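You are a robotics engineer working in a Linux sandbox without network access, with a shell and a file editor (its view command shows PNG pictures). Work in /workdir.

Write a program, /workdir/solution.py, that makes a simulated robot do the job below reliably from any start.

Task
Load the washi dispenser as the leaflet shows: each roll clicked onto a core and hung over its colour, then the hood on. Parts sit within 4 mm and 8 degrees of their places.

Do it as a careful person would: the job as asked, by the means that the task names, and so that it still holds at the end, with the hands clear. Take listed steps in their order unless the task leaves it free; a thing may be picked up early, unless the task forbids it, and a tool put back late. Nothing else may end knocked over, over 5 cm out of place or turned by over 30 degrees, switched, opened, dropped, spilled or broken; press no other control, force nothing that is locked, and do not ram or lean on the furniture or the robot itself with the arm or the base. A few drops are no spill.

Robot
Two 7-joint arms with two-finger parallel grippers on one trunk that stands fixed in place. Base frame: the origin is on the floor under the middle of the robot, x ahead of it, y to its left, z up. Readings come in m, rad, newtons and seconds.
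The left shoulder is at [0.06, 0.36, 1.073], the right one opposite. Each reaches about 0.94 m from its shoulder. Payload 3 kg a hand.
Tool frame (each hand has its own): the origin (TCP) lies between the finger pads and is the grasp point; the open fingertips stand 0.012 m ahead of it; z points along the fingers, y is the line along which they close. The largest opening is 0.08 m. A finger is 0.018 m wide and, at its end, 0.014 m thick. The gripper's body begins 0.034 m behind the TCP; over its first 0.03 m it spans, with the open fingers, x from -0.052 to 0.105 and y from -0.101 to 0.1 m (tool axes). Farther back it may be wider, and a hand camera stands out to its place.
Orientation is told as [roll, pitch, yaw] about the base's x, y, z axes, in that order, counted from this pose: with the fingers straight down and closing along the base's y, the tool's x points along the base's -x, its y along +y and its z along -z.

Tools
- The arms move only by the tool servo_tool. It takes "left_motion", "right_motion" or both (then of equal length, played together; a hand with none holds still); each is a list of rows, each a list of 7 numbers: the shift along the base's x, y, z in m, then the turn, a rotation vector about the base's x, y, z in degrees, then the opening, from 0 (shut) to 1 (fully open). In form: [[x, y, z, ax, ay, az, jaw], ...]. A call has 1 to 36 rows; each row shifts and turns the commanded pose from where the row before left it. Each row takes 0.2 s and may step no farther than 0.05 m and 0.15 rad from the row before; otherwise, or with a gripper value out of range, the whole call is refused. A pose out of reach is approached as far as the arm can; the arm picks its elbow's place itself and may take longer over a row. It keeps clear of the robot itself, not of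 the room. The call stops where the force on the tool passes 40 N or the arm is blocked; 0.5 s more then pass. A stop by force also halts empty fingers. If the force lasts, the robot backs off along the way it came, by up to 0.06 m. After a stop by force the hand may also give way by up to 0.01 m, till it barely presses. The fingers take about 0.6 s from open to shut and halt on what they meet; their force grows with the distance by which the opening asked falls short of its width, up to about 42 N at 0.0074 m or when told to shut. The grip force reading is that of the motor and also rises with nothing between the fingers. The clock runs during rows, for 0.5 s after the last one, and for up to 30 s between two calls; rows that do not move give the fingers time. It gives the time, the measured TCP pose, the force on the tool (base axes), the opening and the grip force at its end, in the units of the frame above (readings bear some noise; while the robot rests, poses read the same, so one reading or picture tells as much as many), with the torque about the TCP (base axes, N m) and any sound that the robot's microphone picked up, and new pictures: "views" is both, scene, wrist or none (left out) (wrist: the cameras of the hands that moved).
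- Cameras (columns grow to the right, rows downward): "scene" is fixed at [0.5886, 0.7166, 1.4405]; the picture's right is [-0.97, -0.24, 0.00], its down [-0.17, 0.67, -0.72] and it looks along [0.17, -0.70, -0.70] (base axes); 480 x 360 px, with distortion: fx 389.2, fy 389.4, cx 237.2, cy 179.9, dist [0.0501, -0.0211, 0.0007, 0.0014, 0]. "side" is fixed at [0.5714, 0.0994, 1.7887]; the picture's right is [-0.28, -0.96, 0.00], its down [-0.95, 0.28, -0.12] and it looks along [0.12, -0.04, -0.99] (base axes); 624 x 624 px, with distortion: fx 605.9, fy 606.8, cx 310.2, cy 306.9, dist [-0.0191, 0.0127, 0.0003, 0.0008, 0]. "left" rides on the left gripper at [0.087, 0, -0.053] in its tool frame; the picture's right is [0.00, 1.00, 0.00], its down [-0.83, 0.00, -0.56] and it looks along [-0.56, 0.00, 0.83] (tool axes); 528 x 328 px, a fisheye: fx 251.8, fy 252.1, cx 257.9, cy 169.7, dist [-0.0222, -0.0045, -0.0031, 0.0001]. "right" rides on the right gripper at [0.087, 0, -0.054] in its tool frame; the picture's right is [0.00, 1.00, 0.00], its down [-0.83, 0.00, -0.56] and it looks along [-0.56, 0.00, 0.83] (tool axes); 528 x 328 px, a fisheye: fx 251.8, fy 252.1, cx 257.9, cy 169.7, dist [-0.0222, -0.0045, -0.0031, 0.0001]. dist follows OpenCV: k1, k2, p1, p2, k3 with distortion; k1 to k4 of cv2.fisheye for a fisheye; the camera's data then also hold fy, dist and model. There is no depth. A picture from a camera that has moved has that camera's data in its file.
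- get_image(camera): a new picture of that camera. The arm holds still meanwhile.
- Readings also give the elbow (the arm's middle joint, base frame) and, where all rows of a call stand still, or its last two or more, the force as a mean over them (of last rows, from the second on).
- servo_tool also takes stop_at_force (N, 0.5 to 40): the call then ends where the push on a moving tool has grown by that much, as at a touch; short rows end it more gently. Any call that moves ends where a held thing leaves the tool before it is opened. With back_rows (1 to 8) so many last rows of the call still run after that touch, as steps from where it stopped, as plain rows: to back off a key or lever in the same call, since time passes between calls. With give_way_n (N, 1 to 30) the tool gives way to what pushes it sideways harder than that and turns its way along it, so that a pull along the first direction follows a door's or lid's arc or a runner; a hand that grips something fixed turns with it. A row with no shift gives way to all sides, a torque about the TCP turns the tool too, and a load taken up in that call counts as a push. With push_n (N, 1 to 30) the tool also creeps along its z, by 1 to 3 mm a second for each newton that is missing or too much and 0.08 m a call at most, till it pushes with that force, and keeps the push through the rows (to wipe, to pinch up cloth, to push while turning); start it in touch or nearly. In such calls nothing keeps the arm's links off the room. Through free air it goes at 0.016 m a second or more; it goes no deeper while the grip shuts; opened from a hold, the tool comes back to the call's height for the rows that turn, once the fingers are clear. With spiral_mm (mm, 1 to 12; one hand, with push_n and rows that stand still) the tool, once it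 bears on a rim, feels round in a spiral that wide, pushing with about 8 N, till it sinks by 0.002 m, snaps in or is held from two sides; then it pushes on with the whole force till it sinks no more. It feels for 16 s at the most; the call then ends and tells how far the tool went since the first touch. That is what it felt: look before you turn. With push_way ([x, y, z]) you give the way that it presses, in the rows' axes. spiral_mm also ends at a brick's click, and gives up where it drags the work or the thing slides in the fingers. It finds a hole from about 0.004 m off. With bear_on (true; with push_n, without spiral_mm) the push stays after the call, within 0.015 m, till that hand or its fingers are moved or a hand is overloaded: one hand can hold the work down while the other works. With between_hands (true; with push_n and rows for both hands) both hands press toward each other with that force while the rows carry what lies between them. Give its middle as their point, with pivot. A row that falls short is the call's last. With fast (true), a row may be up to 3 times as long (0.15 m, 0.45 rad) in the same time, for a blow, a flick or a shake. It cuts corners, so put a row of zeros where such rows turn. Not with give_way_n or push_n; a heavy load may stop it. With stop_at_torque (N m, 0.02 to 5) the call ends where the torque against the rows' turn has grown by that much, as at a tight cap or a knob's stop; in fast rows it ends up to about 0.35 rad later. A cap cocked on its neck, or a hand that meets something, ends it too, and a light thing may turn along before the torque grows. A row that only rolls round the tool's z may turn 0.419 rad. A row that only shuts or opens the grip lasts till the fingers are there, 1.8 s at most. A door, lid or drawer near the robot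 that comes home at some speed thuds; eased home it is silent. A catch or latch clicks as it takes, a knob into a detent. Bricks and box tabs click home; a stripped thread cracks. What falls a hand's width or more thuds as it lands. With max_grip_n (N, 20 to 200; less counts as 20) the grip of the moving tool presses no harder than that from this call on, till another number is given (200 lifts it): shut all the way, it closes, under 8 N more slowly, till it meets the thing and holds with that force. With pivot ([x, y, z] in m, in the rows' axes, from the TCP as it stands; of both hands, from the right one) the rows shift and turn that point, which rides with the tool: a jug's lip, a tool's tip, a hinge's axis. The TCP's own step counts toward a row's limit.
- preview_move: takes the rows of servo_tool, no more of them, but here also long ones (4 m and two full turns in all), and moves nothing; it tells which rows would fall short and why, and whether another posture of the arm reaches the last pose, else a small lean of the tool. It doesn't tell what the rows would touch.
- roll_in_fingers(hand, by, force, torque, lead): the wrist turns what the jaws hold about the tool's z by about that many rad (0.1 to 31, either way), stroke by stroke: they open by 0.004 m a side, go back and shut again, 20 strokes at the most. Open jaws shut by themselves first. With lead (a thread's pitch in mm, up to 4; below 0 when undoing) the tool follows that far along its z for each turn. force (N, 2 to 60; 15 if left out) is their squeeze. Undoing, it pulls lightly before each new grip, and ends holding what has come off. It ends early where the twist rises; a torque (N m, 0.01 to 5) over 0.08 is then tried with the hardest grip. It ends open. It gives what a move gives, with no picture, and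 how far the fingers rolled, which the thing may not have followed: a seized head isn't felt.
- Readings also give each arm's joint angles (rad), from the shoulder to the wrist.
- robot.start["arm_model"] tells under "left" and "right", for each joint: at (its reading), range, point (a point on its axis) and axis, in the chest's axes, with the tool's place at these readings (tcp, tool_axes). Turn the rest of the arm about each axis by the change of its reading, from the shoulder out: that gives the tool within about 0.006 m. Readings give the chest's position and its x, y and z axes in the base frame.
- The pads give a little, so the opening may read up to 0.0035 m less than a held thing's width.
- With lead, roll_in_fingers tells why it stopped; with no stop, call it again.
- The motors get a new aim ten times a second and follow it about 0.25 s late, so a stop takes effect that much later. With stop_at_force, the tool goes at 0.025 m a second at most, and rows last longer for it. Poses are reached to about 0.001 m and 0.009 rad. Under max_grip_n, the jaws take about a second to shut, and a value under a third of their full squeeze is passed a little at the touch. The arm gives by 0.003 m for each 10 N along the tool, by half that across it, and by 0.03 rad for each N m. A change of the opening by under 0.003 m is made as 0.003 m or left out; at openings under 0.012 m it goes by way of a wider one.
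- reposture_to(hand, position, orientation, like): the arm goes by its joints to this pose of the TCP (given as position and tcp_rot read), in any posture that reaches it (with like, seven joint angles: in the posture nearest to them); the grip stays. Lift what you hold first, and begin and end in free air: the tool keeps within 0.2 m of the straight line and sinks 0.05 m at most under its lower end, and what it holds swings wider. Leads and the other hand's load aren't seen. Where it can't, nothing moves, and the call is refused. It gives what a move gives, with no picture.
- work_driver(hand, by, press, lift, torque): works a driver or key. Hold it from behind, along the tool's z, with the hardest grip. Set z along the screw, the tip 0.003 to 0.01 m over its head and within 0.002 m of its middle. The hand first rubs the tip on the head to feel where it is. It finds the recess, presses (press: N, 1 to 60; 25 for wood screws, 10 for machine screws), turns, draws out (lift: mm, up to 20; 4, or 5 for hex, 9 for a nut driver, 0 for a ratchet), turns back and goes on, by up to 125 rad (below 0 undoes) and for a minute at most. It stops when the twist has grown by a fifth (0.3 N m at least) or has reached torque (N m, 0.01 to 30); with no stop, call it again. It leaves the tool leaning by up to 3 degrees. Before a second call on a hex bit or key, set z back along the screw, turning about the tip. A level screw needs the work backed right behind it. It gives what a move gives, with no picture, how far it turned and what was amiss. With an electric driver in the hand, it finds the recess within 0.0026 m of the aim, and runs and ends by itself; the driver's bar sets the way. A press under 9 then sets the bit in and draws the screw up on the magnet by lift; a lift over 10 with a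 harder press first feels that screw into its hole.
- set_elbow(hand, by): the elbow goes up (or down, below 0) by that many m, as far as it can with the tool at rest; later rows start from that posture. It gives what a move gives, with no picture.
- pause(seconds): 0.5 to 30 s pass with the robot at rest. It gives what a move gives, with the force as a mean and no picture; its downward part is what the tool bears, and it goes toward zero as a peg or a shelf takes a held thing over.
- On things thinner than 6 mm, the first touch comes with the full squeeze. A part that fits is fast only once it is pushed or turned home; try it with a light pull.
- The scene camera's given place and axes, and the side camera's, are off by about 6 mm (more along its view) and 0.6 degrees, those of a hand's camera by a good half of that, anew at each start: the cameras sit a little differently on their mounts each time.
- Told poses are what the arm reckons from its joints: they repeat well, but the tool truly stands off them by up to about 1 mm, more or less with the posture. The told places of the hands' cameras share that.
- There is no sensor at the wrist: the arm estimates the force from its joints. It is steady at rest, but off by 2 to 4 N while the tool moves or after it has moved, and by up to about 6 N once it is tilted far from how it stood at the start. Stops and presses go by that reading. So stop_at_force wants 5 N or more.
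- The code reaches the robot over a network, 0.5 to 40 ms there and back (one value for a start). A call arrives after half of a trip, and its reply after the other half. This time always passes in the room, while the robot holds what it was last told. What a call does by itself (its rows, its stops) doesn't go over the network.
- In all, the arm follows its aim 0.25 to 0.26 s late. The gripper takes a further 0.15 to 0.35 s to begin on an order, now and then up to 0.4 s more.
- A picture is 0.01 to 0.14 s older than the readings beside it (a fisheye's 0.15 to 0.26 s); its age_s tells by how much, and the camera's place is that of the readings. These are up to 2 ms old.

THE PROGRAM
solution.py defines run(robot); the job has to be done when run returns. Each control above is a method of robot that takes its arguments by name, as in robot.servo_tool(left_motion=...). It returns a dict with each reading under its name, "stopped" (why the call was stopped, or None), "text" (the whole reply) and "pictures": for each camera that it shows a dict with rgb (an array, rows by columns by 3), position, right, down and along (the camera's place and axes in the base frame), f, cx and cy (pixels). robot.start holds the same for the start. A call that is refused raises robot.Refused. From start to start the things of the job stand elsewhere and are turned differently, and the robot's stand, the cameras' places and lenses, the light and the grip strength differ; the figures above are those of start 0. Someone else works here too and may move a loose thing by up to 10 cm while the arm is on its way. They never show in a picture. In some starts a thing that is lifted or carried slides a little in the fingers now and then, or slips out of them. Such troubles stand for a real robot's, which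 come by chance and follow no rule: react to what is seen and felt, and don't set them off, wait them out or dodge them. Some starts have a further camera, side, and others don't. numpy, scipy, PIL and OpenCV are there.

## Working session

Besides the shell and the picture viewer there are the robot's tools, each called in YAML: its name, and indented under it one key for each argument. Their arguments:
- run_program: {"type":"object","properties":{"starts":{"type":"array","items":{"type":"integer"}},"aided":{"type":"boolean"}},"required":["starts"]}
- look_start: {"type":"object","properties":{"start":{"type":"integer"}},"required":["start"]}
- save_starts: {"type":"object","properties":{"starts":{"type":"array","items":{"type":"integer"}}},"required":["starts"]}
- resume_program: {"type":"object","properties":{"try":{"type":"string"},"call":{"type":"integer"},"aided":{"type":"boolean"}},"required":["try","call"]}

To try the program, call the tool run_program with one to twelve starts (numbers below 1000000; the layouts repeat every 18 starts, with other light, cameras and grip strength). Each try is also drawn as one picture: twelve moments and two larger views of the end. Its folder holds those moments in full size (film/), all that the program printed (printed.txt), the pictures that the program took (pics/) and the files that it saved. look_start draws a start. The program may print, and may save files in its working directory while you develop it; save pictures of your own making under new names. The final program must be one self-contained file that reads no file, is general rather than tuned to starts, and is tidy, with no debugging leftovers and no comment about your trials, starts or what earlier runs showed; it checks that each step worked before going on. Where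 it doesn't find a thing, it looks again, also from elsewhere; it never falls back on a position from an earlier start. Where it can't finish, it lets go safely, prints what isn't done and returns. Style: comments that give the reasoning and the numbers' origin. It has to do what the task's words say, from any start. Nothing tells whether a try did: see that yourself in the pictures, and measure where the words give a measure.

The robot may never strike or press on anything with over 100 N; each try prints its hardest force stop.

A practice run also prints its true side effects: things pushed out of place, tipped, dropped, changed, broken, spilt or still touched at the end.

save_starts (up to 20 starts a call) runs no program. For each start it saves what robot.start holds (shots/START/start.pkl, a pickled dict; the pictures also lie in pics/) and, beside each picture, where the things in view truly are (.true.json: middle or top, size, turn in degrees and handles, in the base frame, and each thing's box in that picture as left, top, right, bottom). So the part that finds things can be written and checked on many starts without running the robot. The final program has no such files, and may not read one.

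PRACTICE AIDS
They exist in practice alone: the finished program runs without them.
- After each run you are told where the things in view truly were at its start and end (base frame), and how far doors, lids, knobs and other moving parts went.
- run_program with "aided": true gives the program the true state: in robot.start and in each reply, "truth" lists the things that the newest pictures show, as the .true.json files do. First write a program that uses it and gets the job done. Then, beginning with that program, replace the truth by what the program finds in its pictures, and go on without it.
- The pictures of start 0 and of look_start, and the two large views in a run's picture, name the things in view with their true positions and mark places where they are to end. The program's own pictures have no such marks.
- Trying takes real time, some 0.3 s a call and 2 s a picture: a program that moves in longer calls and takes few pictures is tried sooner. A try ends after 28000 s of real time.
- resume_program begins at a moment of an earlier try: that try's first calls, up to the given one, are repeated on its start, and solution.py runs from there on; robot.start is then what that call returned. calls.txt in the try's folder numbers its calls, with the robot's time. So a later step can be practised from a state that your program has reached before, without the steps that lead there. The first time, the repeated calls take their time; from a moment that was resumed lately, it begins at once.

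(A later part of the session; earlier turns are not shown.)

```bash
cd /workdir && for s in 4 5; do echo == $s; grep -B5 -A3 "stopped.*force on.*[^d];\|reposture.*stop\|passed" v/p$s.txt | grep -v "changed by as much" | cut -c1-220 | head -30; done; grep -h "stopped" v/p?.txt | grep -v "changed by" | cut -c1-250; echo; grep -h "in hand" v/p?.txt | awk '{print $5,$6,$7,$8}' | tr -d '[]' | awk '{if ($1*$1+$2*$2+$3*$3>3) print}' | tr '\n' ';'; grep -h "'stop_at_force': 28" v/p?.txt | cut -c30-200
```

```text
== 4
view 48 carry_press_give_core left [0.7806 0.24   0.8447] w 0.041
   truth blue washi roll [0.64, -0.165, 0.756] -> [0.781, 0.24, 0.839] 114.0 0
   in hand, off by [0.5 0.2 0.9
     play left 3  aim [0.7796 0.24   0.8177] err [ 0.2  0.3 -0.5] F [ 0.8  0.7 -0.5] w 0.0429 
     play left 1 {'stop_at_force': 28} aim [0.7796 0.24   0.7787] err [ 1.3 -0.5 13.6] F [-4.7  1.2  1.4] w 0.0429 'heard: snap', 'stopped in row 1 (left hand): the force on the tool passed its limit at 40 N (the reading
     play left 1  aim [0.7796 0.24   0.7957] err [ 0.5  0.3 -0.5] F [-0.3  0.7 -1.7] w 0.0429 
     play left 1  aim [0.7796 0.24   0.7957] err [ 0.4  0.3 -0.5] F [-0.4  0.7 -1.3] w 0.0642 
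     play left 4  aim [0.7796 0.24   0.8507] err [ 0.7 -0.1 -0.2] F [ 1.6  0.2 -1. ] w 0.0642 
== 5
view 28 carry_press_give_core left [0.3902 0.1401 0.8452] w 0.0412
   truth yellow washi roll [0.351, -0.092, 0.756] -> [0.39, 0.141, 0.839] 79.0 0
   in hand, off by [-0.6  1.1  1.2
     play left 3  aim [0.3902 0.1391 0.8182] err [-0.7  0.2  0. ] F [-0.4 -0.4 -0.3] w 0.0429 
     play left 1 {'stop_at_force': 28} aim [0.3902 0.1391 0.7792] err [ 0.4 -0.1 12.9] F [ 0.1 -0.4 -2.3] w 0.0435 'heard: snap', 'stopped in row 1 (left hand): the force on the tool passed its limit at 40 N (the reading
     play left 1  aim [0.3902 0.1391 0.7962] err [ 0.2  0.  -0.5] F [ 0.5  0.7 -2.3] w 0.0435 
     play left 1  aim [0.3902 0.1391 0.7962] err [ 0.1  0.  -0.4] F [ 0.6  0.7 -2.3] w 0.0644 
     play left 4  aim [0.3902 0.1391 0.8512] err [-0.2  0.  -0.5] F [ 0.6 -0.9 -3.2] w 0.0644 
     play right 16  aim [ 0.66  -0.145  0.812] err [  1.5 -17.9  -0.3] F [-1.2 -0.6  1. ] w 0.0 'stopped in row 13 (right hand): the held thing left the tool; the commanded pose is now th'
     play right 38  aim [ 0.69   -0.0971  0.8211] err [-111.4  323.4   40.1] F [-3.   2.6  1.2] w 0.0 'stopped in row 14 (right hand): the held thing left the tool; the commanded pose is now th'
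     play right 32  aim [0.54   0.2941 0.8471] err [ 1.149e+02 -3.431e+02 -3.000e-01] F [ 0.1 -1.   0.2] w 0.0 'stopped in row 14 (right hand): the held thing left the tool; the commanded pose is now th'
     play left 1 {'stop_at_force': 28} aim [0.7796 0.24   0.7787] err [ 1.3 -0.5 13.6] F [-4.7  1.2  1.4] w 0.0429 'heard: snap', 'stopped in row 1 (left hand): the force on the tool passed its limit at 40 N (the readings'
     play left 1 {'stop_at_force': 28} aim [0.3902 0.1391 0.7792] err [ 0.4 -0.1 12.9] F [ 0.1 -0.4 -2.3] w 0.0435 'heard: snap', 'stopped in row 1 (left hand): the force on the tool passed its limit at 40 N (the readings'

-0.8 -1.8 0.5 ;-0.5 -1.7 -0.4 ; 0.5 5.6 -1.;-0.6 1.1 1.2 ; 1.9 0.2 -7.3;-1.5 -0.8 -0.4 ;rce': 28} aim [0.78   0.3955 0.7798] err [ 0.2  0.1 16.9] F [-1.8  1.9  3.1] w 0.0426 'heard: snap', 'stopped in row 1 (left hand): the force on the tool changed by as muc
rce': 28} aim [0.6273 0.3495 0.7823] err [ 0.4 -0.2 16.5] F [-0.1 -1.1  2.7] w 0.0426 'heard: snap', 'stopped in row 1 (left hand): the force on the tool changed by as muc
orce': 28} aim [0.54   0.1904 0.7805] err [ 1.2  1.1 15.2] F [-7.7 -8.2 27. ] w 0.0432 'heard: snap'
orce': 28} aim [0.5402 0.2681 0.7795] err [ 0.6  1.  16.6] F [-1.  -0.1 -0.8] w 0.0428 'heard: snap', 'stopped in row 1 (right hand): the force on the tool changed by as m
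orce': 28} aim [0.5373 0.3423 0.7826] err [ 0.8  1.  16.6] F [-6.5 -8.3 22.3] w 0.0426 'heard: snap'
rce': 28} aim [0.6797 0.3961 0.7798] err [ 0.6 -0.3 15. ] F [-0.9  0.3 -1.3] w 0.0432 'heard: snap', 'stopped in row 1 (left hand): the force on the tool changed by as muc
rce': 28} aim [0.5896 0.3958 0.7788] err [ 1.6 -0.5 14.7] F [-4.5 -2.   3.8] w 0.0426 'heard: snap', 'stopped in row 1 (left hand): the force on the tool changed by as muc
orce': 28} aim [0.5899 0.238  0.7814] err [ 0.   0.9 17. ] F [0.  1.2 1.9] w 0.0426 'heard: snap', 'stopped in row 1 (right hand): the force on the tool changed by as much
orce': 28} aim [0.5866 0.3149 0.7826] err [ 1.   1.1 16.1] F [-4.6 -8.  24.6] w 0.0429 'heard: snap'
rce': 28} aim [0.6784 0.3185 0.7818] err [ 0.7  0.5 16.4] F [-1.   0.8  3.8] w 0.0426 'heard: snap', 'stopped in row 1 (left hand): the force on the tool changed by as muc
orce': 28} aim [0.6757 0.2383 0.7826] err [ 0.7  0.8 16. ] F [-7.6 -6.8 24. ] w 0.0429 'heard: snap'
rce': 28} aim [0.6302 0.2964 0.7791] err [ 0.4 -0.3 16.1] F [-1.4 -1.   3.5] w 0.0428 'heard: snap', 'stopped in row 1 (left hand): the force on the tool changed by as muc
rce': 28} aim [0.778  0.3969 0.7806] err [ 1.2  0.1 16.5] F [-6.6  0.5 25.7] w 0.0433 'heard: snap'
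rce': 28} aim [0.6906 0.3959 0.7789] err [ 0.6 -1.  13.3] F [1.  0.1 1.1] w 0.0433 'heard: snap', 'stopped in row 1 (left hand): the force on the tool changed by as much a
rce': 28} aim [0.6889 0.2399 0.7796] err [ 0.9 -0.3 13.9] F [-1.4  0.3  0.7] w 0.0429 'heard: snap', 'stopped in row 1 (left hand): the force on the tool changed by as muc
rce': 28} aim [0.7788 0.318  0.7796] err [ 1.   0.  15.8] F [-2.2  0.3  1.4] w 0.0429 'heard: snap', 'stopped in row 1 (left hand): the force on the tool changed by as muc
rce': 28} aim [0.7796 0.24   0.7787] err [ 1.3 -0.5 13.6] F [-4.7  1.2  1.4] w 0.0429 'heard: snap', 'stopped in row 1 (left hand): the force on the tool passed its limit 
rce': 28} aim [0.6903 0.3183 0.7787] err [ 0.6 -0.4 14.7] F [1.4 0.5 0.3] w 0.0429 'heard: snap', 'stopped in row 2 (left hand): the force on the tool changed by as much a
orce': 28} aim [0.4798 0.2956 0.7792] err [ 0.8  0.7 17.1] F [-0.8  1.7  2.6] w 0.0429 'heard: snap', 'stopped in row 1 (right hand): the force on the tool changed by as m
rce': 28} aim [0.3921 0.2947 0.7808] err [ 0.7 -0.1 17.1] F [ 1.8 -1.4 -0.3] w 0.0426 'heard: snap', 'stopped in row 1 (left hand): the force on the tool changed by as muc
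rce': 28} aim [0.3902 0.1391 0.7792] err [ 0.4 -0.1 12.9] F [ 0.1 -0.4 -2.3] w 0.0435 'heard: snap', 'stopped in row 1 (left hand): the force on the tool passed its limit 
orce': 28} aim [0.4802 0.2184 0.7797] err [ 0.5  0.9 15.2] F [0.5 1.1 1.9] w 0.0429 'heard: snap', 'stopped in row 1 (right hand): the force on the tool changed by as much
rce': 28} aim [0.4808 0.1398 0.78  ] err [-0.1 -0.3 15.9] F [-0.2 -1.8 -0.6] w 0.0426 'heard: snap', 'stopped in row 1 (left hand): the force on the tool changed by as muc
orce': 28} aim [0.3899 0.2177 0.7799] err [ 0.8  1.4 13.9] F [0.2 1.4 2.4] w 0.0429 'heard: snap', 'stopped in row 1 (right hand): the force on the tool changed by as much
```

```bash
cd /workdir && ls && ls src dev runs && wc -l src/* dev/* && cat src/a_head.py src/b_arm.py
```

```text
dev
pics
runs
shots
solution.py
src
start0
v
dev:
base.py
base2.py
cam.py
e1.py
e2.py
e3.py
eyes_true.py
fit1.py
he0.npy
kin.py
log.py
mock.py
mont.py
rect0.py
zoom.py

runs:
002_start0
003_start0
004_start0
005_start0
005_start15
006_start0
006_start1
006_start2
006_start3
006_start4
006_start5

src:
a_head.py
b_arm.py
c0_things.py
d_plan.py
e_job.py
  125 src/a_head.py
  164 src/b_arm.py
  122 src/c0_things.py
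  201 src/d_plan.py
  243 src/e_job.py
   50 dev/base.py
   47 dev/base2.py
   22 dev/cam.py
   26 dev/e1.py
   44 dev/e2.py
   37 dev/e3.py
   53 dev/eyes_true.py
   49 dev/fit1.py
    1 dev/he0.npy
   33 dev/kin.py
   25 dev/log.py
   61 dev/mock.py
   14 dev/mont.py
   18 dev/rect0.py
   12 dev/zoom.py
 1347 total
"""Loads the washi dispenser: six rolls, each clicked onto a core and hung over its colour, then the hood.

A roll lies flat and has to end upright, but hand and camera only clear the board within about 45 degrees of
straight down. So the quarter turn is made in two halves: the roll is pressed onto a core, taken again with the hand
leaning one way, stood on its rim with the hand leaning the other way, and taken from above to be hung. Every step
starts from what the hand cameras show of the roll, so one that was moved or has slipped is taken up where it is.

Poses are 4 x 4 matrices in the base frame; lengths are in metres, angles in degrees unless they are joint angles.
"""
from dataclasses import dataclass

import cv2
import numpy as np
from scipy.spatial.transform import Rotation

# ---------------------------------------------------------------------------------------------------------------------
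# Sizes of the parts, measured in close pictures of them. Where the parts are is found anew in every run.
# ---------------------------------------------------------------------------------------------------------------------
MM = 0.001
COLOURS = ("red", "orange", "yellow", "green", "blue", "purple")    # the leaflet's order, and that of the bays

BOARD_HALF = (155 * MM, 360 * MM)       # half its depth and half its length
BOARD_THICK = 9 * MM

# Roll and core share one frame: the origin in the roll's middle, z along the axle, away from the core's flange.
ROLL_R, ROLL_HALF = 22 * MM, 7.5 * MM
BORE_R, CARD_R = 15 * MM, 16.7 * MM     # inside and outside of the white card ring
FLANGE_R, FLANGE_Z = 17.5 * MM, -9 * MM
PIN_Z = 14 * MM                         # the axle pins end this far from the middle
POST_R, POST_TOP = 12 * MM, 32 * MM     # above the board
SEAT_Z = 41 * MM                        # middle of a core on its post, above the board

# Dispenser frame: the origin under its middle, y along it toward the red end, the colour patches on the -x side.
PLATE = (37 * MM, 106.5 * MM, 7 * MM)   # half width, half length, height of the top
PLINTH = (28.65 * MM, 98.5 * MM, 12 * MM)
UPRIGHT = (12 * MM, 5.5 * MM, 47 * MM)
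BAY_PITCH = 31.2 * MM
BAY_Y = (2.5 - np.arange(6)) * BAY_PITCH
AXLE_Z = 37.4 * MM
PATCH_X, PATCH_HALF = -17.7 * MM, 9 * MM

# Hood frame: the origin in the middle of the knob's head, y along the hood.
HOOD_HALF = (33 * MM, 102.5 * MM)
HOOD_FOOT, HOOD_ROOF = -72.5 * MM, -12.5 * MM
KNOB_R, KNOB_HALF = 10 * MM, 6.5 * MM


class Unfinished(Exception):
    """The job cannot be carried on."""


# ---------------------------------------------------------------------------------------------------------------------
# Poses
# ---------------------------------------------------------------------------------------------------------------------
X, Y, Z = np.eye(3)
DOWN = np.diag([-1.0, 1.0, -1.0, 1.0])      # the tool at zero roll, pitch and yaw


def shift(position):
    pose = np.eye(4)
    pose[:3, 3] = position
    return pose


def spin(axis, degrees):
    pose = np.eye(4)
    pose[:3, :3] = cv2.Rodrigues(np.asarray(axis, float) * np.radians(degrees))[0]
    return pose


def raised(pose, height):
    """One pose or many, moved straight up."""
    pose = np.array(pose)
    pose[..., 2, 3] += height
    return pose


def apply(pose, points):
    """Points (n x 3) of the frame `pose` in the outer frame; with many poses, for each of them."""
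    return points @ np.swapaxes(pose[..., :3, :3], -1, -2) + pose[..., None, :3, 3]


def upright(position, azimuth=0.0, tilt=0.0):
    """A frame whose z leans by `tilt` toward `azimuth`; its y stays level."""
    return shift(position) @ spin(Z, azimuth) @ spin(Y, tilt)


def around(position, axis):
    """The frame of a round thing from its middle and its axis."""
    return upright(position, np.degrees(np.arctan2(axis[1], axis[0])), angle(axis, Z))


def angle(a, b):
    return np.degrees(np.arctan2(np.linalg.norm(np.cross(a, b), axis=-1), np.sum(a * b, axis=-1)))


def distance(a, b):
    return np.linalg.norm(a[..., :3, 3] - b[..., :3, 3], axis=-1)


def rotation_between(a, b):
    """The rotation vector (rad, outer axes) that turns pose a into pose b."""
    turn = b[..., :3, :3] @ np.swapaxes(a[..., :3, :3], -1, -2)
    return Rotation.from_matrix(turn.reshape(-1, 3, 3)).as_rotvec().reshape(turn.shape[:-1])


def blend(a, b, shares):
    """The poses at these shares of the straight way from a to b."""
    shares = np.asarray(shares, float)[:, None]
    poses = np.tile(a, (len(shares), 1, 1))
    poses[:, :3, 3] += shares * (b[:3, 3] - a[:3, 3])
    poses[:, :3, :3] = Rotation.from_rotvec(shares * rotation_between(a, b)).as_matrix() @ a[:3, :3]
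    return poses


def grid(*axes):
    """All combinations of the values, one a row."""
    return np.stack(np.meshgrid(*axes, indexing="ij"), axis=-1).reshape(-1, len(axes))


def circle(radius, z, count=24):
    turn = np.arange(count) * 2 * np.pi / count
    return np.stack([radius * np.cos(turn), radius * np.sin(turn), np.full(count, z)], axis=1)


# ---------------------------------------------------------------------------------------------------------------------
# The arms
# ---------------------------------------------------------------------------------------------------------------------
FULL_OPENING = 80 * MM
ROW_STEP, ROW_TURN, ROWS_A_CALL = 45 * MM, 0.14, 36     # a little inside servo_tool's limits for a row


class Chain:
    """The kinematics of one arm, from robot.start["arm_model"]. All methods take many postures or poses at once."""

    def __init__(self, start, side):
        model = start["arm_model"][side]
        chest = shift(start["chest position"])
        chest[:3, :3] = np.transpose(start["chest axes"])
        self.rest = np.array(model["at"])
        self.low, self.high = np.transpose(model["range"])
        self.points = apply(chest, np.array(model["point"]))
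        axes = np.array(model["axis"]) @ chest[:3, :3].T
        self.axes = axes / np.linalg.norm(axes, axis=1, keepdims=True)
        self.skews = np.cross(np.eye(3)[None], self.axes[:, None])
        tool = shift(model["tcp"])
        tool[:3, :3] = Rotation.from_matrix(np.transpose(model["tool_axes"])).as_matrix()
        self.tool = chest @ tool

    def forward(self, q):
        """The tool's pose, and the point and axis of every joint."""
        frame = np.tile(np.eye(4), (len(q), 1, 1))
        joint = frame.copy()
        points, axes = np.empty((2, len(q), 7, 3))
        for i, (point, skew) in enumerate(zip(self.points, self.skews)):
            points[:, i] = frame[:, :3, :3] @ point + frame[:, :3, 3]
            axes[:, i] = frame[:, :3, :3] @ self.axes[i]
            change = (q[:, i] - self.rest[i])[:, None, None]
            joint[:, :3, :3] = np.eye(3) + np.sin(change) * skew + (1 - np.cos(change)) * (skew @ skew)
            joint[:, :3, 3] = point - joint[:, :3, :3] @ point
            frame = frame @ joint
        return frame @ self.tool, points, axes

    def step(self, q, goals, wish=0.0):
        """One least-squares step toward the goals; `wish` is followed as far as it leaves the tool at rest."""
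        tool, points, axes = self.forward(q)
        error = np.hstack([goals[:, :3, 3] - tool[:, :3, 3], rotation_between(tool, goals)])
        columns = np.concatenate([np.cross(axes, tool[:, None, :3, 3] - points), axes], axis=2)
        jacobian = np.swapaxes(columns, 1, 2)
        wish = np.broadcast_to(wish, q.shape)
        rest = error[..., None] - jacobian @ wish[..., None]
        change = wish + (columns @ np.linalg.solve(jacobian @ columns + 2e-4 * np.eye(6), rest))[..., 0]
        return q + change * np.minimum(1, 0.4 / (np.abs(change).max(axis=1, keepdims=True) + 1e-9))

    def margin(self, q, goals):
        """How far (rad) the nearest joint is from its limit; -1 where the posture misses its goal."""
        tool = self.forward(q)[0]
        reached = (distance(tool, goals) < 1.5 * MM) & (np.linalg.norm(rotation_between(tool, goals), axis=1) < 0.01)
        room = np.minimum(q - self.low, self.high - q)
        room[:, 3] = np.minimum(room[:, 3], q[:, 3] - 0.55)     # the elbow is straight at 0.47 rad
        return np.where(reached, room.min(axis=1), -1.0)

    def solve(self, goals):
        """A comfortable posture for each goal, and its margin: the elbow up and all joints away from their limits."""
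        q = np.tile(self.rest, (len(goals), 1))
        middle, half = (self.low + self.high) / 2, (self.high - self.low) / 2
        for count in range(24):
            # The last joint turns about the tool's z, so it is set outright; this picks its turn within the range.
            tool, _, axes = self.forward(q)
            x_now, x_goal = tool[:, :3, 0], goals[:, :3, 0]
            twist = np.arctan2(np.sum(np.cross(x_now, x_goal) * axes[:, 6], axis=1), np.sum(x_now * x_goal, axis=1))
            q[:, 6] = (q[:, 6] + twist - middle[6] + np.pi) % (2 * np.pi) + middle[6] - np.pi
            wish = -0.6 * ((q - middle) / half) ** 7
            wish[:, 2] -= 0.3 * q[:, 2]
            q = np.clip(self.step(q, goals, wish if count < 20 else 0.0), self.low, self.high)
        return q, self.margin(q, goals)

    def follow(self, q, path):
        """The postures along a path of poses, and the least margin. The servo, too, takes the least joint motion."""
        postures = []
        for goal in path:
            q = self.step(self.step(q[None], goal[None]), goal[None])[0]
            postures.append(q)
        postures = np.array(postures)
        return postures, self.margin(postures, path).min()

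    def spheres(self, q):
        """Middles (postures x 11 x 3) and radii of balls that cover the arm from the upper arm to the hand."""
        tool, points, _ = self.forward(q)
        shoulder, elbow, wrist = points[:, 1], points[:, 3], points[:, 5]
        along = [(shoulder + elbow) / 2] + [elbow + share * (wrist - elbow) for share in (0, 0.25, 0.5, 0.75, 1)]
        hand = apply(tool, np.array([[0, 0, -200], [0, 0, -110], [0, 65, -65], [0, -65, -65], [70, 0, -65]]) * MM)
        middles = np.concatenate([np.stack(along, axis=1), hand], axis=1)
        return middles, np.array([90, 100, 85, 80, 85, 90, 65, 55, 55, 55, 50]) * MM


def way(start, stops, step=ROW_STEP):
    """Poses one row apart that go through the stops in straight lines, easing in and out of each."""
    poses = []
    for stop in stops:
        size = max(distance(start, stop) / step, np.linalg.norm(rotation_between(start, stop)) / ROW_TURN)
        if size > 1e-4:
            time = np.linspace(0, 1, int(np.ceil(1.5 * size)) + 1)[1:]      # the easing peaks at 1.5 times the mean
            poses.extend(blend(start, stop, time * time * (3 - 2 * time)))
        start = stop
    return np.array(poses or [start])


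class Arm:
    """One arm. Rows count from the commanded pose, which no reading tells, so `aim` keeps track of it."""

    def __init__(self, robot, side):
        self.robot, self.side = robot, side
        self.chain = Chain(robot.start, side)
        self.read(robot.start)
        self.aim = self.pose
        self.opening = min(self.width, FULL_OPENING)
        self.mount = None       # the hand camera's pose in the tool frame

    def read(self, reply):
        self.pose = shift(reply[self.side + "_position"])
        self.pose[:3, :3] = Rotation.from_euler("xyz", reply[self.side + "_tcp_rot"]).as_matrix() @ DOWN[:3, :3]
        self.q = np.array(reply[self.side + "_joint angles"])
        self.width = reply[self.side + "_grip_width"]
        self.force = np.array(reply[self.side + "_ft_force"])
        self.stopped = reply["stopped"]
        self.text = reply["text"]

    def play(self, poses, **options):
        """Runs the poses as rows. Returns False if a call was stopped."""
        for first in range(0, len(poses), ROWS_A_CALL):
            part = poses[first:first + ROWS_A_CALL]
            before = np.concatenate([self.aim[None], part[:-1]])
            rows = np.column_stack([part[:, :3, 3] - before[:, :3, 3], np.degrees(rotation_between(before, part)),
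                                    np.full(len(part), self.opening / FULL_OPENING)])
            self.read(self.robot.servo_tool(**{self.side + "_motion": rows.tolist()}, **options))
            self.aim = self.pose if self.stopped else part[-1]      # a stop draws the command back to the tool
            if self.stopped:
                return False
        return True

    def move(self, *stops, step=ROW_STEP):
        """Goes through free air and comes to rest. Returns whether it arrived."""
        for _ in range(2):
            poses = way(self.aim, stops, step)
            if not self.play(np.concatenate([poses, poses[-1:], poses[-1:]])):      # two still rows to settle
                return False
            if distance(self.pose, self.aim) < 2.5 * MM and np.linalg.norm(rotation_between(self.pose, self.aim)) < 0.02:
                # The tool rests within 1 mm of the command, by chance on either side: a share of the gap is real.
                self.aim = blend(self.aim, self.pose, [0.3])[0]
                return True
            self.aim, stops = self.pose, stops[-1:]
        return False

    def feel(self, goal, force):
        """Goes slowly toward the goal until the push has grown by `force`. Returns whether it met something."""
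        return not self.play(way(self.aim, [goal]), stop_at_force=force)

    def jaws(self, opening):
        self.opening = opening
        self.play(self.aim[None])

    def reposture(self, goal, like):
        orientation = Rotation.from_matrix(goal[:3, :3] @ DOWN[:3, :3]).as_euler("xyz")
        self.read(self.robot.reposture_to(hand=self.side, position=goal[:3, 3].tolist(),
                                          orientation=orientation.tolist(), like=like.tolist()))
        self.aim = self.pose
```

```bash
cd /workdir && cat src/c0_things.py src/d_plan.py
```

```text
# ---------------------------------------------------------------------------------------------------------------------
# The things, as the planner needs them
# ---------------------------------------------------------------------------------------------------------------------
def block(frame, half_x, half_y, top, radius=0.0):
    """An upright obstacle under the frame, `top` higher than its origin."""
    yaw = np.arctan2(-frame[0, 1], frame[1, 1])
    return frame[0, 3], frame[1, 3], yaw, half_x, half_y, radius, frame[2, 3] + top


class Roll:
    opening = 64 * MM       # 10 mm to spare on either side
    width = 2 * ROLL_R
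    symmetry = 10           # any of the hand's turns will do
    least_back = 3 * MM
    hover = 48 * MM         # held this far over its place, it hides neither a core nor a bay

    def __init__(self, colour):
        self.colour, self.name = colour, colour + " roll"
        self.pose = None
        self.cored = False
        self.hung = False

    def outline(self):
        pins = [(0, 0, -PIN_Z), (0, 0, PIN_Z)] if self.cored else np.empty((0, 3))
        return np.vstack([circle(ROLL_R, -ROLL_HALF, 12), circle(ROLL_R, ROLL_HALF, 12), pins])

    def block(self):
        frame = around(self.pose[:3, 3], self.pose[:3, 2])
        cos, sin = abs(frame[2, 2]), abs(frame[2, 0])
        half_x = ROLL_R * cos + (ROLL_HALF + MM) * sin
        top = (self.outline() @ frame[2, :3]).max()
        return block(frame, half_x, ROLL_R, top, min(half_x, ROLL_R) * cos)

    @staticmethod
    def ground(scene, frames, points):
        """The height of what the fingertips must stay over."""
        return scene.floor_height(points, margin=4 * MM)


class Hood:
    name = "hood"
    opening = 46 * MM
    width = 2 * KNOB_R
    symmetry = 180
    least_back = 0.0
    hover = 65 * MM         # its rim is then 12 mm over the hung rolls

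    def __init__(self):
        self.pose = None

    @staticmethod
    def outline():
        return grid((-HOOD_HALF[0], 0, HOOD_HALF[0]), np.linspace(-HOOD_HALF[1], HOOD_HALF[1], 13), (HOOD_FOOT,))

    def blocks(self):
        tilt = np.hypot(*self.pose[2, :2])
        body = self.pose @ shift((0, 0, (HOOD_FOOT + HOOD_ROOF) / 2))
        return [block(body, HOOD_HALF[0] + 30 * MM * tilt, HOOD_HALF[1], (HOOD_ROOF - HOOD_FOOT) / 2 + 35 * MM * tilt),
                block(self.pose, KNOB_R, KNOB_R, KNOB_HALF, KNOB_R)]

    @staticmethod
    def ground(scene, frames, points):
        """The height of the roof under the fingertips."""
        normal, roof = frames[..., None, :3, 2], apply(frames, np.array([[0, 0, HOOD_ROOF]]))
        return points[..., 2] - np.sum((points - roof) * normal, axis=-1) / normal[..., 2]


class Scene:
    """Where the program believes things to be."""

    def __init__(self):
        self.board = None       # the middle of its top, y toward the cores
        self.dispenser = None
        self.posts = []         # the frame that a core has on each post
        self.cores = []         # the frames of the cores that are still free
        self.rolls = [Roll(colour) for colour in COLOURS]
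        self.hood = Hood()

    def bay(self, roll):
        """The roll's frame when it hangs. The leaflet shows every flange toward the red end."""
        return self.dispenser @ upright((0, BAY_Y[COLOURS.index(roll.colour)], AXLE_Z), -90, 90)

    def hood_seat(self):
        return self.dispenser @ shift((0, 0, PLATE[2] - HOOD_FOOT))

    def floor_height(self, points, margin=0.0):
        """The height of the board or the table under the points."""
        local = (points - self.board[:3, 3]) @ self.board[:3, :2]
        return self.board[2, 3] - BOARD_THICK * np.any(np.abs(local) > np.add(BOARD_HALF, margin), axis=-1)

    def floor(self):
        return [block(self.board, *BOARD_HALF, 0), block(self.board, 2, 2, -BOARD_THICK)]

    def room(self):
        """Fences: the table ends at a wall 0.24 m right of the board, and the leaflet leans back behind the board."""
        fences = [block(self.board @ shift((0, -BOARD_HALF[1] - 0.235 - 1, 0)), 2, 1, 2)]
        for top in np.arange(1, 5) * 0.065:     # four steps up the leaflet, which goes back by half its height
            fences.append(block(self.board @ shift((BOARD_HALF[0] + 0.07 + top / 2 + 0.5, 0, 0)), 0.5, 0.35, top))
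        return fences

    def blocks(self, without=None):
        """What stands on board and table. Until all is found, anything may stand anywhere, as tall as the hood."""
        if self.dispenser is None:
            return [block(self.board, 1, 1, KNOB_HALF - HOOD_FOOT + PLATE[2])]
        blocks = [block(self.dispenser, *PLATE[:2], PLINTH[2]),
                  block(self.dispenser, UPRIGHT[0], 3 * BAY_PITCH + UPRIGHT[1], UPRIGHT[2])]
        blocks += [block(post, POST_R, POST_R, POST_TOP - SEAT_Z, POST_R) for post in self.posts]
        for core in self.cores:
            blocks += [block(core, FLANGE_R, FLANGE_R, ROLL_HALF + MM, FLANGE_R), block(core, 7 * MM, 7 * MM, PIN_Z)]
        blocks += [roll.block() for roll in self.rolls if roll is not without and roll.pose is not None]
        if self.hood is not without and self.hood.pose is not None:
            blocks += self.hood.blocks()
        return blocks

    def free_spots(self, thing, near, room):
        """(cost, position) of spots on the board with that much room around them; the nearer, the cheaper."""
        spots = apply(self.board, grid(np.arange(-0.12, 0.121, 0.02), np.arange(-0.32, 0.321, 0.02), (0,)))
        gap = clearance(spots[:, None], self.blocks(without=thing))
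        cost = np.linalg.norm(spots[:, :2] - near[:2], axis=1) / 0.1 + shortfall(gap, room + 25 * MM, room)
        return [(each, spot) for each, spot in zip(cost, spots) if np.isfinite(each)]


# ---------------------------------------------------------------------------------------------------------------------
# Choosing grips and ways
# ---------------------------------------------------------------------------------------------------------------------
TURNS = np.arange(-180, 180, 10)        # the hand's turn about the axis of what it takes
HOVER = 55 * MM                         # from this far over a grip the camera has the thing in its middle
PARKED = {"left": shift((0.36, 0.34, 1.10)) @ DOWN, "right": shift((0.36, -0.34, 1.10)) @ DOWN}


def finger_points(opening):
    """Points on both fingers in the tool frame: 18 mm wide, 14 mm thick at the tip and thicker toward the hand."""
    x, side, outer, z = grid((-9, 0, 9), (-1, 1), (0, 1), (12, 0, -12, -24)).T
    return np.stack([x * MM, side * (opening / 2 + outer * (17 - z / 4) * MM), z * MM], axis=1)


def hand_points():
    """Points on the rest of the hand in the tool frame: its body, the box on its back, the camera and the wrist."""
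    across = np.linspace(-104, 104, 15)
    camera = [(x, y, z) for x, z in ((94, -49), (111, -71), (92, -84), (75, -61), (55, -78)) for y in (-15, 0, 15)]
    return np.vstack([grid((-20, 0, 20), across, (-35,)), grid((-28, 28), across[::2], (-70,)),
                      grid((-30, -52), (-20, 0, 20), (-45, -81)), camera, circle(45, -108, 12)]) * MM


HAND = hand_points()


def clearance(points, blocks):
    """The least gap between sets of points (... x n x 3) and upright blocks with rounded corners."""
    least = np.full(points.shape[:-2], np.inf)
    for x, y, yaw, half_x, half_y, radius, top in blocks:
        dx, dy, c, s = points[..., 0] - x, points[..., 1] - y, np.cos(yaw), np.sin(yaw)
        u, v = np.abs(dx * c + dy * s) - half_x + radius, np.abs(dy * c - dx * s) - half_y + radius
        beside = np.hypot(np.maximum(u, 0), np.maximum(v, 0)) + np.minimum(np.maximum(u, v), 0) - radius
        least = np.minimum(least, np.maximum(beside, points[..., 2] - top).min(axis=-1))
    return least


def shortfall(value, good, least):
    """A cost that is 0 from `good` on, 1 at `least` and endless below that."""
    return np.where(value < least, np.inf, (np.maximum(good - value, 0) / (good - least)) ** 2)


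@dataclass
class Plan:
    """How one arm takes a thing and where it sets it down."""
    arm: Arm
    cost: float
    grip: np.ndarray        # the tool in the thing's frame
    target: np.ndarray      # where the thing goes
    take: np.ndarray        # the tool as it takes the thing ...
    put: np.ndarray         # ... and as it lets go
    q: np.ndarray           # the posture for `take`
    height: float = 0.0     # of the tool while it carries

    def stops(self):
        """The corners of the way from taking to letting go."""
        return [raised(pose, self.height - pose[2, 3]) for pose in (self.take, self.put)] + [self.put]


class Planner:
    """Rates grips by the room that hand and arm have, and by how far the joints are from their limits."""

    def __init__(self, arms, scene):
        self.arms, self.scene = arms, scene
        # One arm works at a time, so each has to clear the other only where that one is parked.
        self.parked = {arm: arm.chain.solve(PARKED[arm.side][None])[0][0] for arm in arms}

    def other(self, arm):
        return self.arms[1 - self.arms.index(arm)]

    def arm_clearance(self, arm, q):
        middles, radii = arm.chain.spheres(q)
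        other = self.other(arm)
        others, other_radii = other.chain.spheres(self.parked[other][None])
        between = np.linalg.norm(middles[:, :, None] - others[0], axis=3) - radii[:, None] - other_radii
        # The hand's own points are finer than its balls, so only the arm above it is held against the room.
        room = clearance(middles[:, :7, None], self.scene.room()) - radii[:7]
        return np.minimum(between.min(axis=(1, 2)), room.min(axis=1))

    def backed_off(self, tools, thing, frames):
        """The tool poses drawn back along the fingers until the tips are 2.5 mm over whatever lies under them."""
        tips = finger_points(thing.opening)
        tips = apply(tools, tips[tips[:, 2] > 10 * MM])
        lack = (thing.ground(self.scene, frames, tips) + 2.5 * MM - tips[..., 2]).max(axis=-1)
        tools = np.array(tools)
        along = tools[..., :3, 2]
        tools[..., :3, 3] -= along * np.maximum(lack / np.maximum(-along[..., 2], 0.3), thing.least_back)[..., None]
        return tools

    def rate(self, arm, thing, frames, leans):
        """Cost, posture and tool pose (frames x leans x turns) of every way to hold `thing` at each of the frames."""
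        grips = np.array([[spin(Z, turn) @ spin(Y, lean) @ DOWN for turn in TURNS] for lean in leans])
        frames = np.asarray(frames)[:, None, None]
        tools = self.backed_off(frames @ grips, thing, frames)
        # Past 56 degrees from straight down the hand meets the board; the jaws stay about level so both tips clear.
        slant = np.abs(90 - angle(tools[..., :3, 1], Z))
        cost = np.where((angle(tools[..., :3, 2], -Z) < 56) & (slant < 21), 0.06 * slant, np.inf)
        cost += np.array(list(leans.values()))[:, None] + 0.1 * (distance(tools, frames) / (4 * MM)) ** 2

        live = np.isfinite(cost)
        hand, fingers = apply(tools[live], HAND), apply(tools[live], finger_points(thing.opening))
        blocks = self.scene.blocks(without=thing)
        gap = np.minimum(clearance(fingers, blocks), clearance(hand, blocks + self.scene.floor()))
        cost[live] += 5 * shortfall(gap, 14 * MM, 2.5 * MM)
        cost[live] += 3 * shortfall(clearance(np.hstack([hand, fingers]), self.scene.room()), 50 * MM, 0)

        live = np.isfinite(cost)
        q = np.zeros(cost.shape + (7,))
        if live.any():
            q[live], margin = arm.chain.solve(tools[live])
            cost[live] += 3 * shortfall(margin, 0.35, 0.06) + 3 * shortfall(self.arm_clearance(arm, q[live]), 0.04, 0)
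            cost += 0.1 * (q[..., 6] + 0.5) ** 2        # of equal grips, the one that leaves the wrist mid-range
        return cost, q, tools

    def ease(self, thing, frames, leans, arms=None):
        """For each frame, the cost of the best way to hold the thing there."""
        return np.min([self.rate(arm, thing, frames, leans)[0].min(axis=(1, 2)) for arm in arms or self.arms], axis=0)

    def plan(self, thing, leans, targets, then=None):
        """The best way to bring the thing to one of the targets, given as (cost, frame), or None.

        `leans` maps each angle allowed between the fingers and the thing's axis to its cost; `then` gives the cost of
        the next step for some frames.
        """
        targets = sorted(targets, key=lambda target: target[0])
        takes = {arm: self.rate(arm, thing, [thing.pose], leans) for arm in self.arms}
        # A round thing can be set down at any turn about its axis; the hood only one way round or the other.
        mismatch = np.where((TURNS[:, None] - TURNS) % thing.symmetry == 0, 0, np.inf)
        cheapest = min(cost.min() for cost, _, _ in takes.values())
        best = None
        for first in range(0, len(targets), 12):
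            prior, frames = map(np.array, zip(*targets[first:first + 12]))
            if np.isinf(cheapest) or best and best.cost < cheapest + prior[0] + 2:
                break
            prior = prior + (then(frames) if then else 0)
            for arm, (take_cost, take_q, take) in takes.items():
                usable = np.isfinite(take_cost[0]).any(axis=1)
                if not usable.any():
                    continue
                take_cost, take_q, take = take_cost[0, usable], take_q[0, usable], take[0, usable]
                put_cost, put_q, put = self.rate(arm, thing, frames, {lean: 0 for lean in np.array(list(leans))[usable]})
                effort = np.linalg.norm(take_q[None, :, :, None] - put_q[:, :, None], axis=-1)
                cost = prior[:, None, None, None] + take_cost[..., None] + put_cost[:, :, None] + mismatch + 0.3 * effort
                for f, lean, a, b in zip(*np.unravel_index(np.argsort(cost, axis=None)[:25], cost.shape)):
                    if cost[f, lean, a, b] >= (best.cost if best else np.inf):
                        break
                    grip = np.linalg.inv(thing.pose) @ take[lean, a]
                    plan = Plan(arm, cost[f, lean, a, b], grip, frames[f], take[lean, a],
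                                frames[f] @ spin(Z, TURNS[b] - TURNS[a]) @ grip, take_q[lean, a])
                    if self.set_height(plan, thing):
                        best = plan
        return best

    def set_height(self, plan, thing):
        """Finds the lowest height at which the thing can be carried, since a slip from low down does least harm."""
        points = np.vstack([HAND, finger_points(thing.opening), apply(np.linalg.inv(plan.grip), thing.outline())])
        lowest = max(plan.take[2, 3] + 25 * MM, plan.put[2, 3] + thing.hover)
        for plan.height in lowest + np.arange(0, 0.13, 0.01):
            stops = plan.stops()
            across = apply(way(stops[0], stops[1:2], step=15 * MM), points)
            if clearance(across, self.scene.blocks(without=thing) + self.scene.floor()).min() > 10 * MM:
                return (clearance(across, self.scene.room()).min() > 0
                        and self.can_follow(plan.arm, plan.q, way(plan.take, stops, step=0.08), 0.04))
        return False

    def can_follow(self, arm, q, path, least_margin):
        postures, margin = arm.chain.follow(q, path)
        return margin > least_margin and self.arm_clearance(arm, postures).min() > 0

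    def free_way(self, arm, goal, q_goal, onward=()):
        """Stops on which the empty hand gets to the goal by plain rows and can go on from there, or None."""
        points = np.vstack([HAND, finger_points(arm.opening)])
        lowest = max(arm.aim[2, 3], goal[2, 3])
        for height in lowest + np.arange(0, 0.13, 0.02):
            stops = [raised(pose, height - pose[2, 3]) for pose in (arm.aim, goal)] + [goal]
            across = apply(way(stops[0], stops[1:2], step=20 * MM), points)
            if clearance(across, self.scene.blocks() + self.scene.floor()).min() > 15 * MM:
                path = way(arm.aim, stops, step=0.08)
                postures, _ = arm.chain.follow(arm.q, path)
                # Plain rows let the elbow wander; half a radian off the planned posture is where it is put right.
                if (np.abs(postures[-1] - q_goal).max() < 0.5 and clearance(across, self.scene.room()).min() > 0
                        and self.can_follow(arm, arm.q, np.concatenate([path, way(goal, onward, step=0.08)]), 0.1)):
                    return stops
                return None
        return None

    def viewpoint(self, arm, point, yaw, lean, reach):
        """A tool pose and posture whose camera looks at the point from `reach` away, or from as near as can be."""
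        tool = spin(Z, yaw) @ spin(Y, lean) @ DOWN
        camera = tool @ arm.mount
        tool = shift(point - reach * camera[:3, 2] - camera[:3, 3]) @ tool
        shifts = grid(np.arange(-0.24, 0.121, 0.03), np.arange(-0.15, 0.151, 0.05), (0, 0.03, 0.06))
        tools = np.array([shift(each) @ tool for each in shifts])
        q, margin = arm.chain.solve(tools)
        points = apply(tools, np.vstack([HAND, finger_points(FULL_OPENING)]))
        gap = clearance(points, self.scene.blocks() + self.scene.floor() + self.scene.room())
        cost = (np.linalg.norm(shifts, axis=1) / 0.05 + shortfall(margin, 0.3, 0.1) + shortfall(gap, 0.03, 0.018)
                + shortfall(self.arm_clearance(arm, q), 0.04, 0.01))
        best = np.argmin(cost)
        return cost[best], tools[best], q[best]
```

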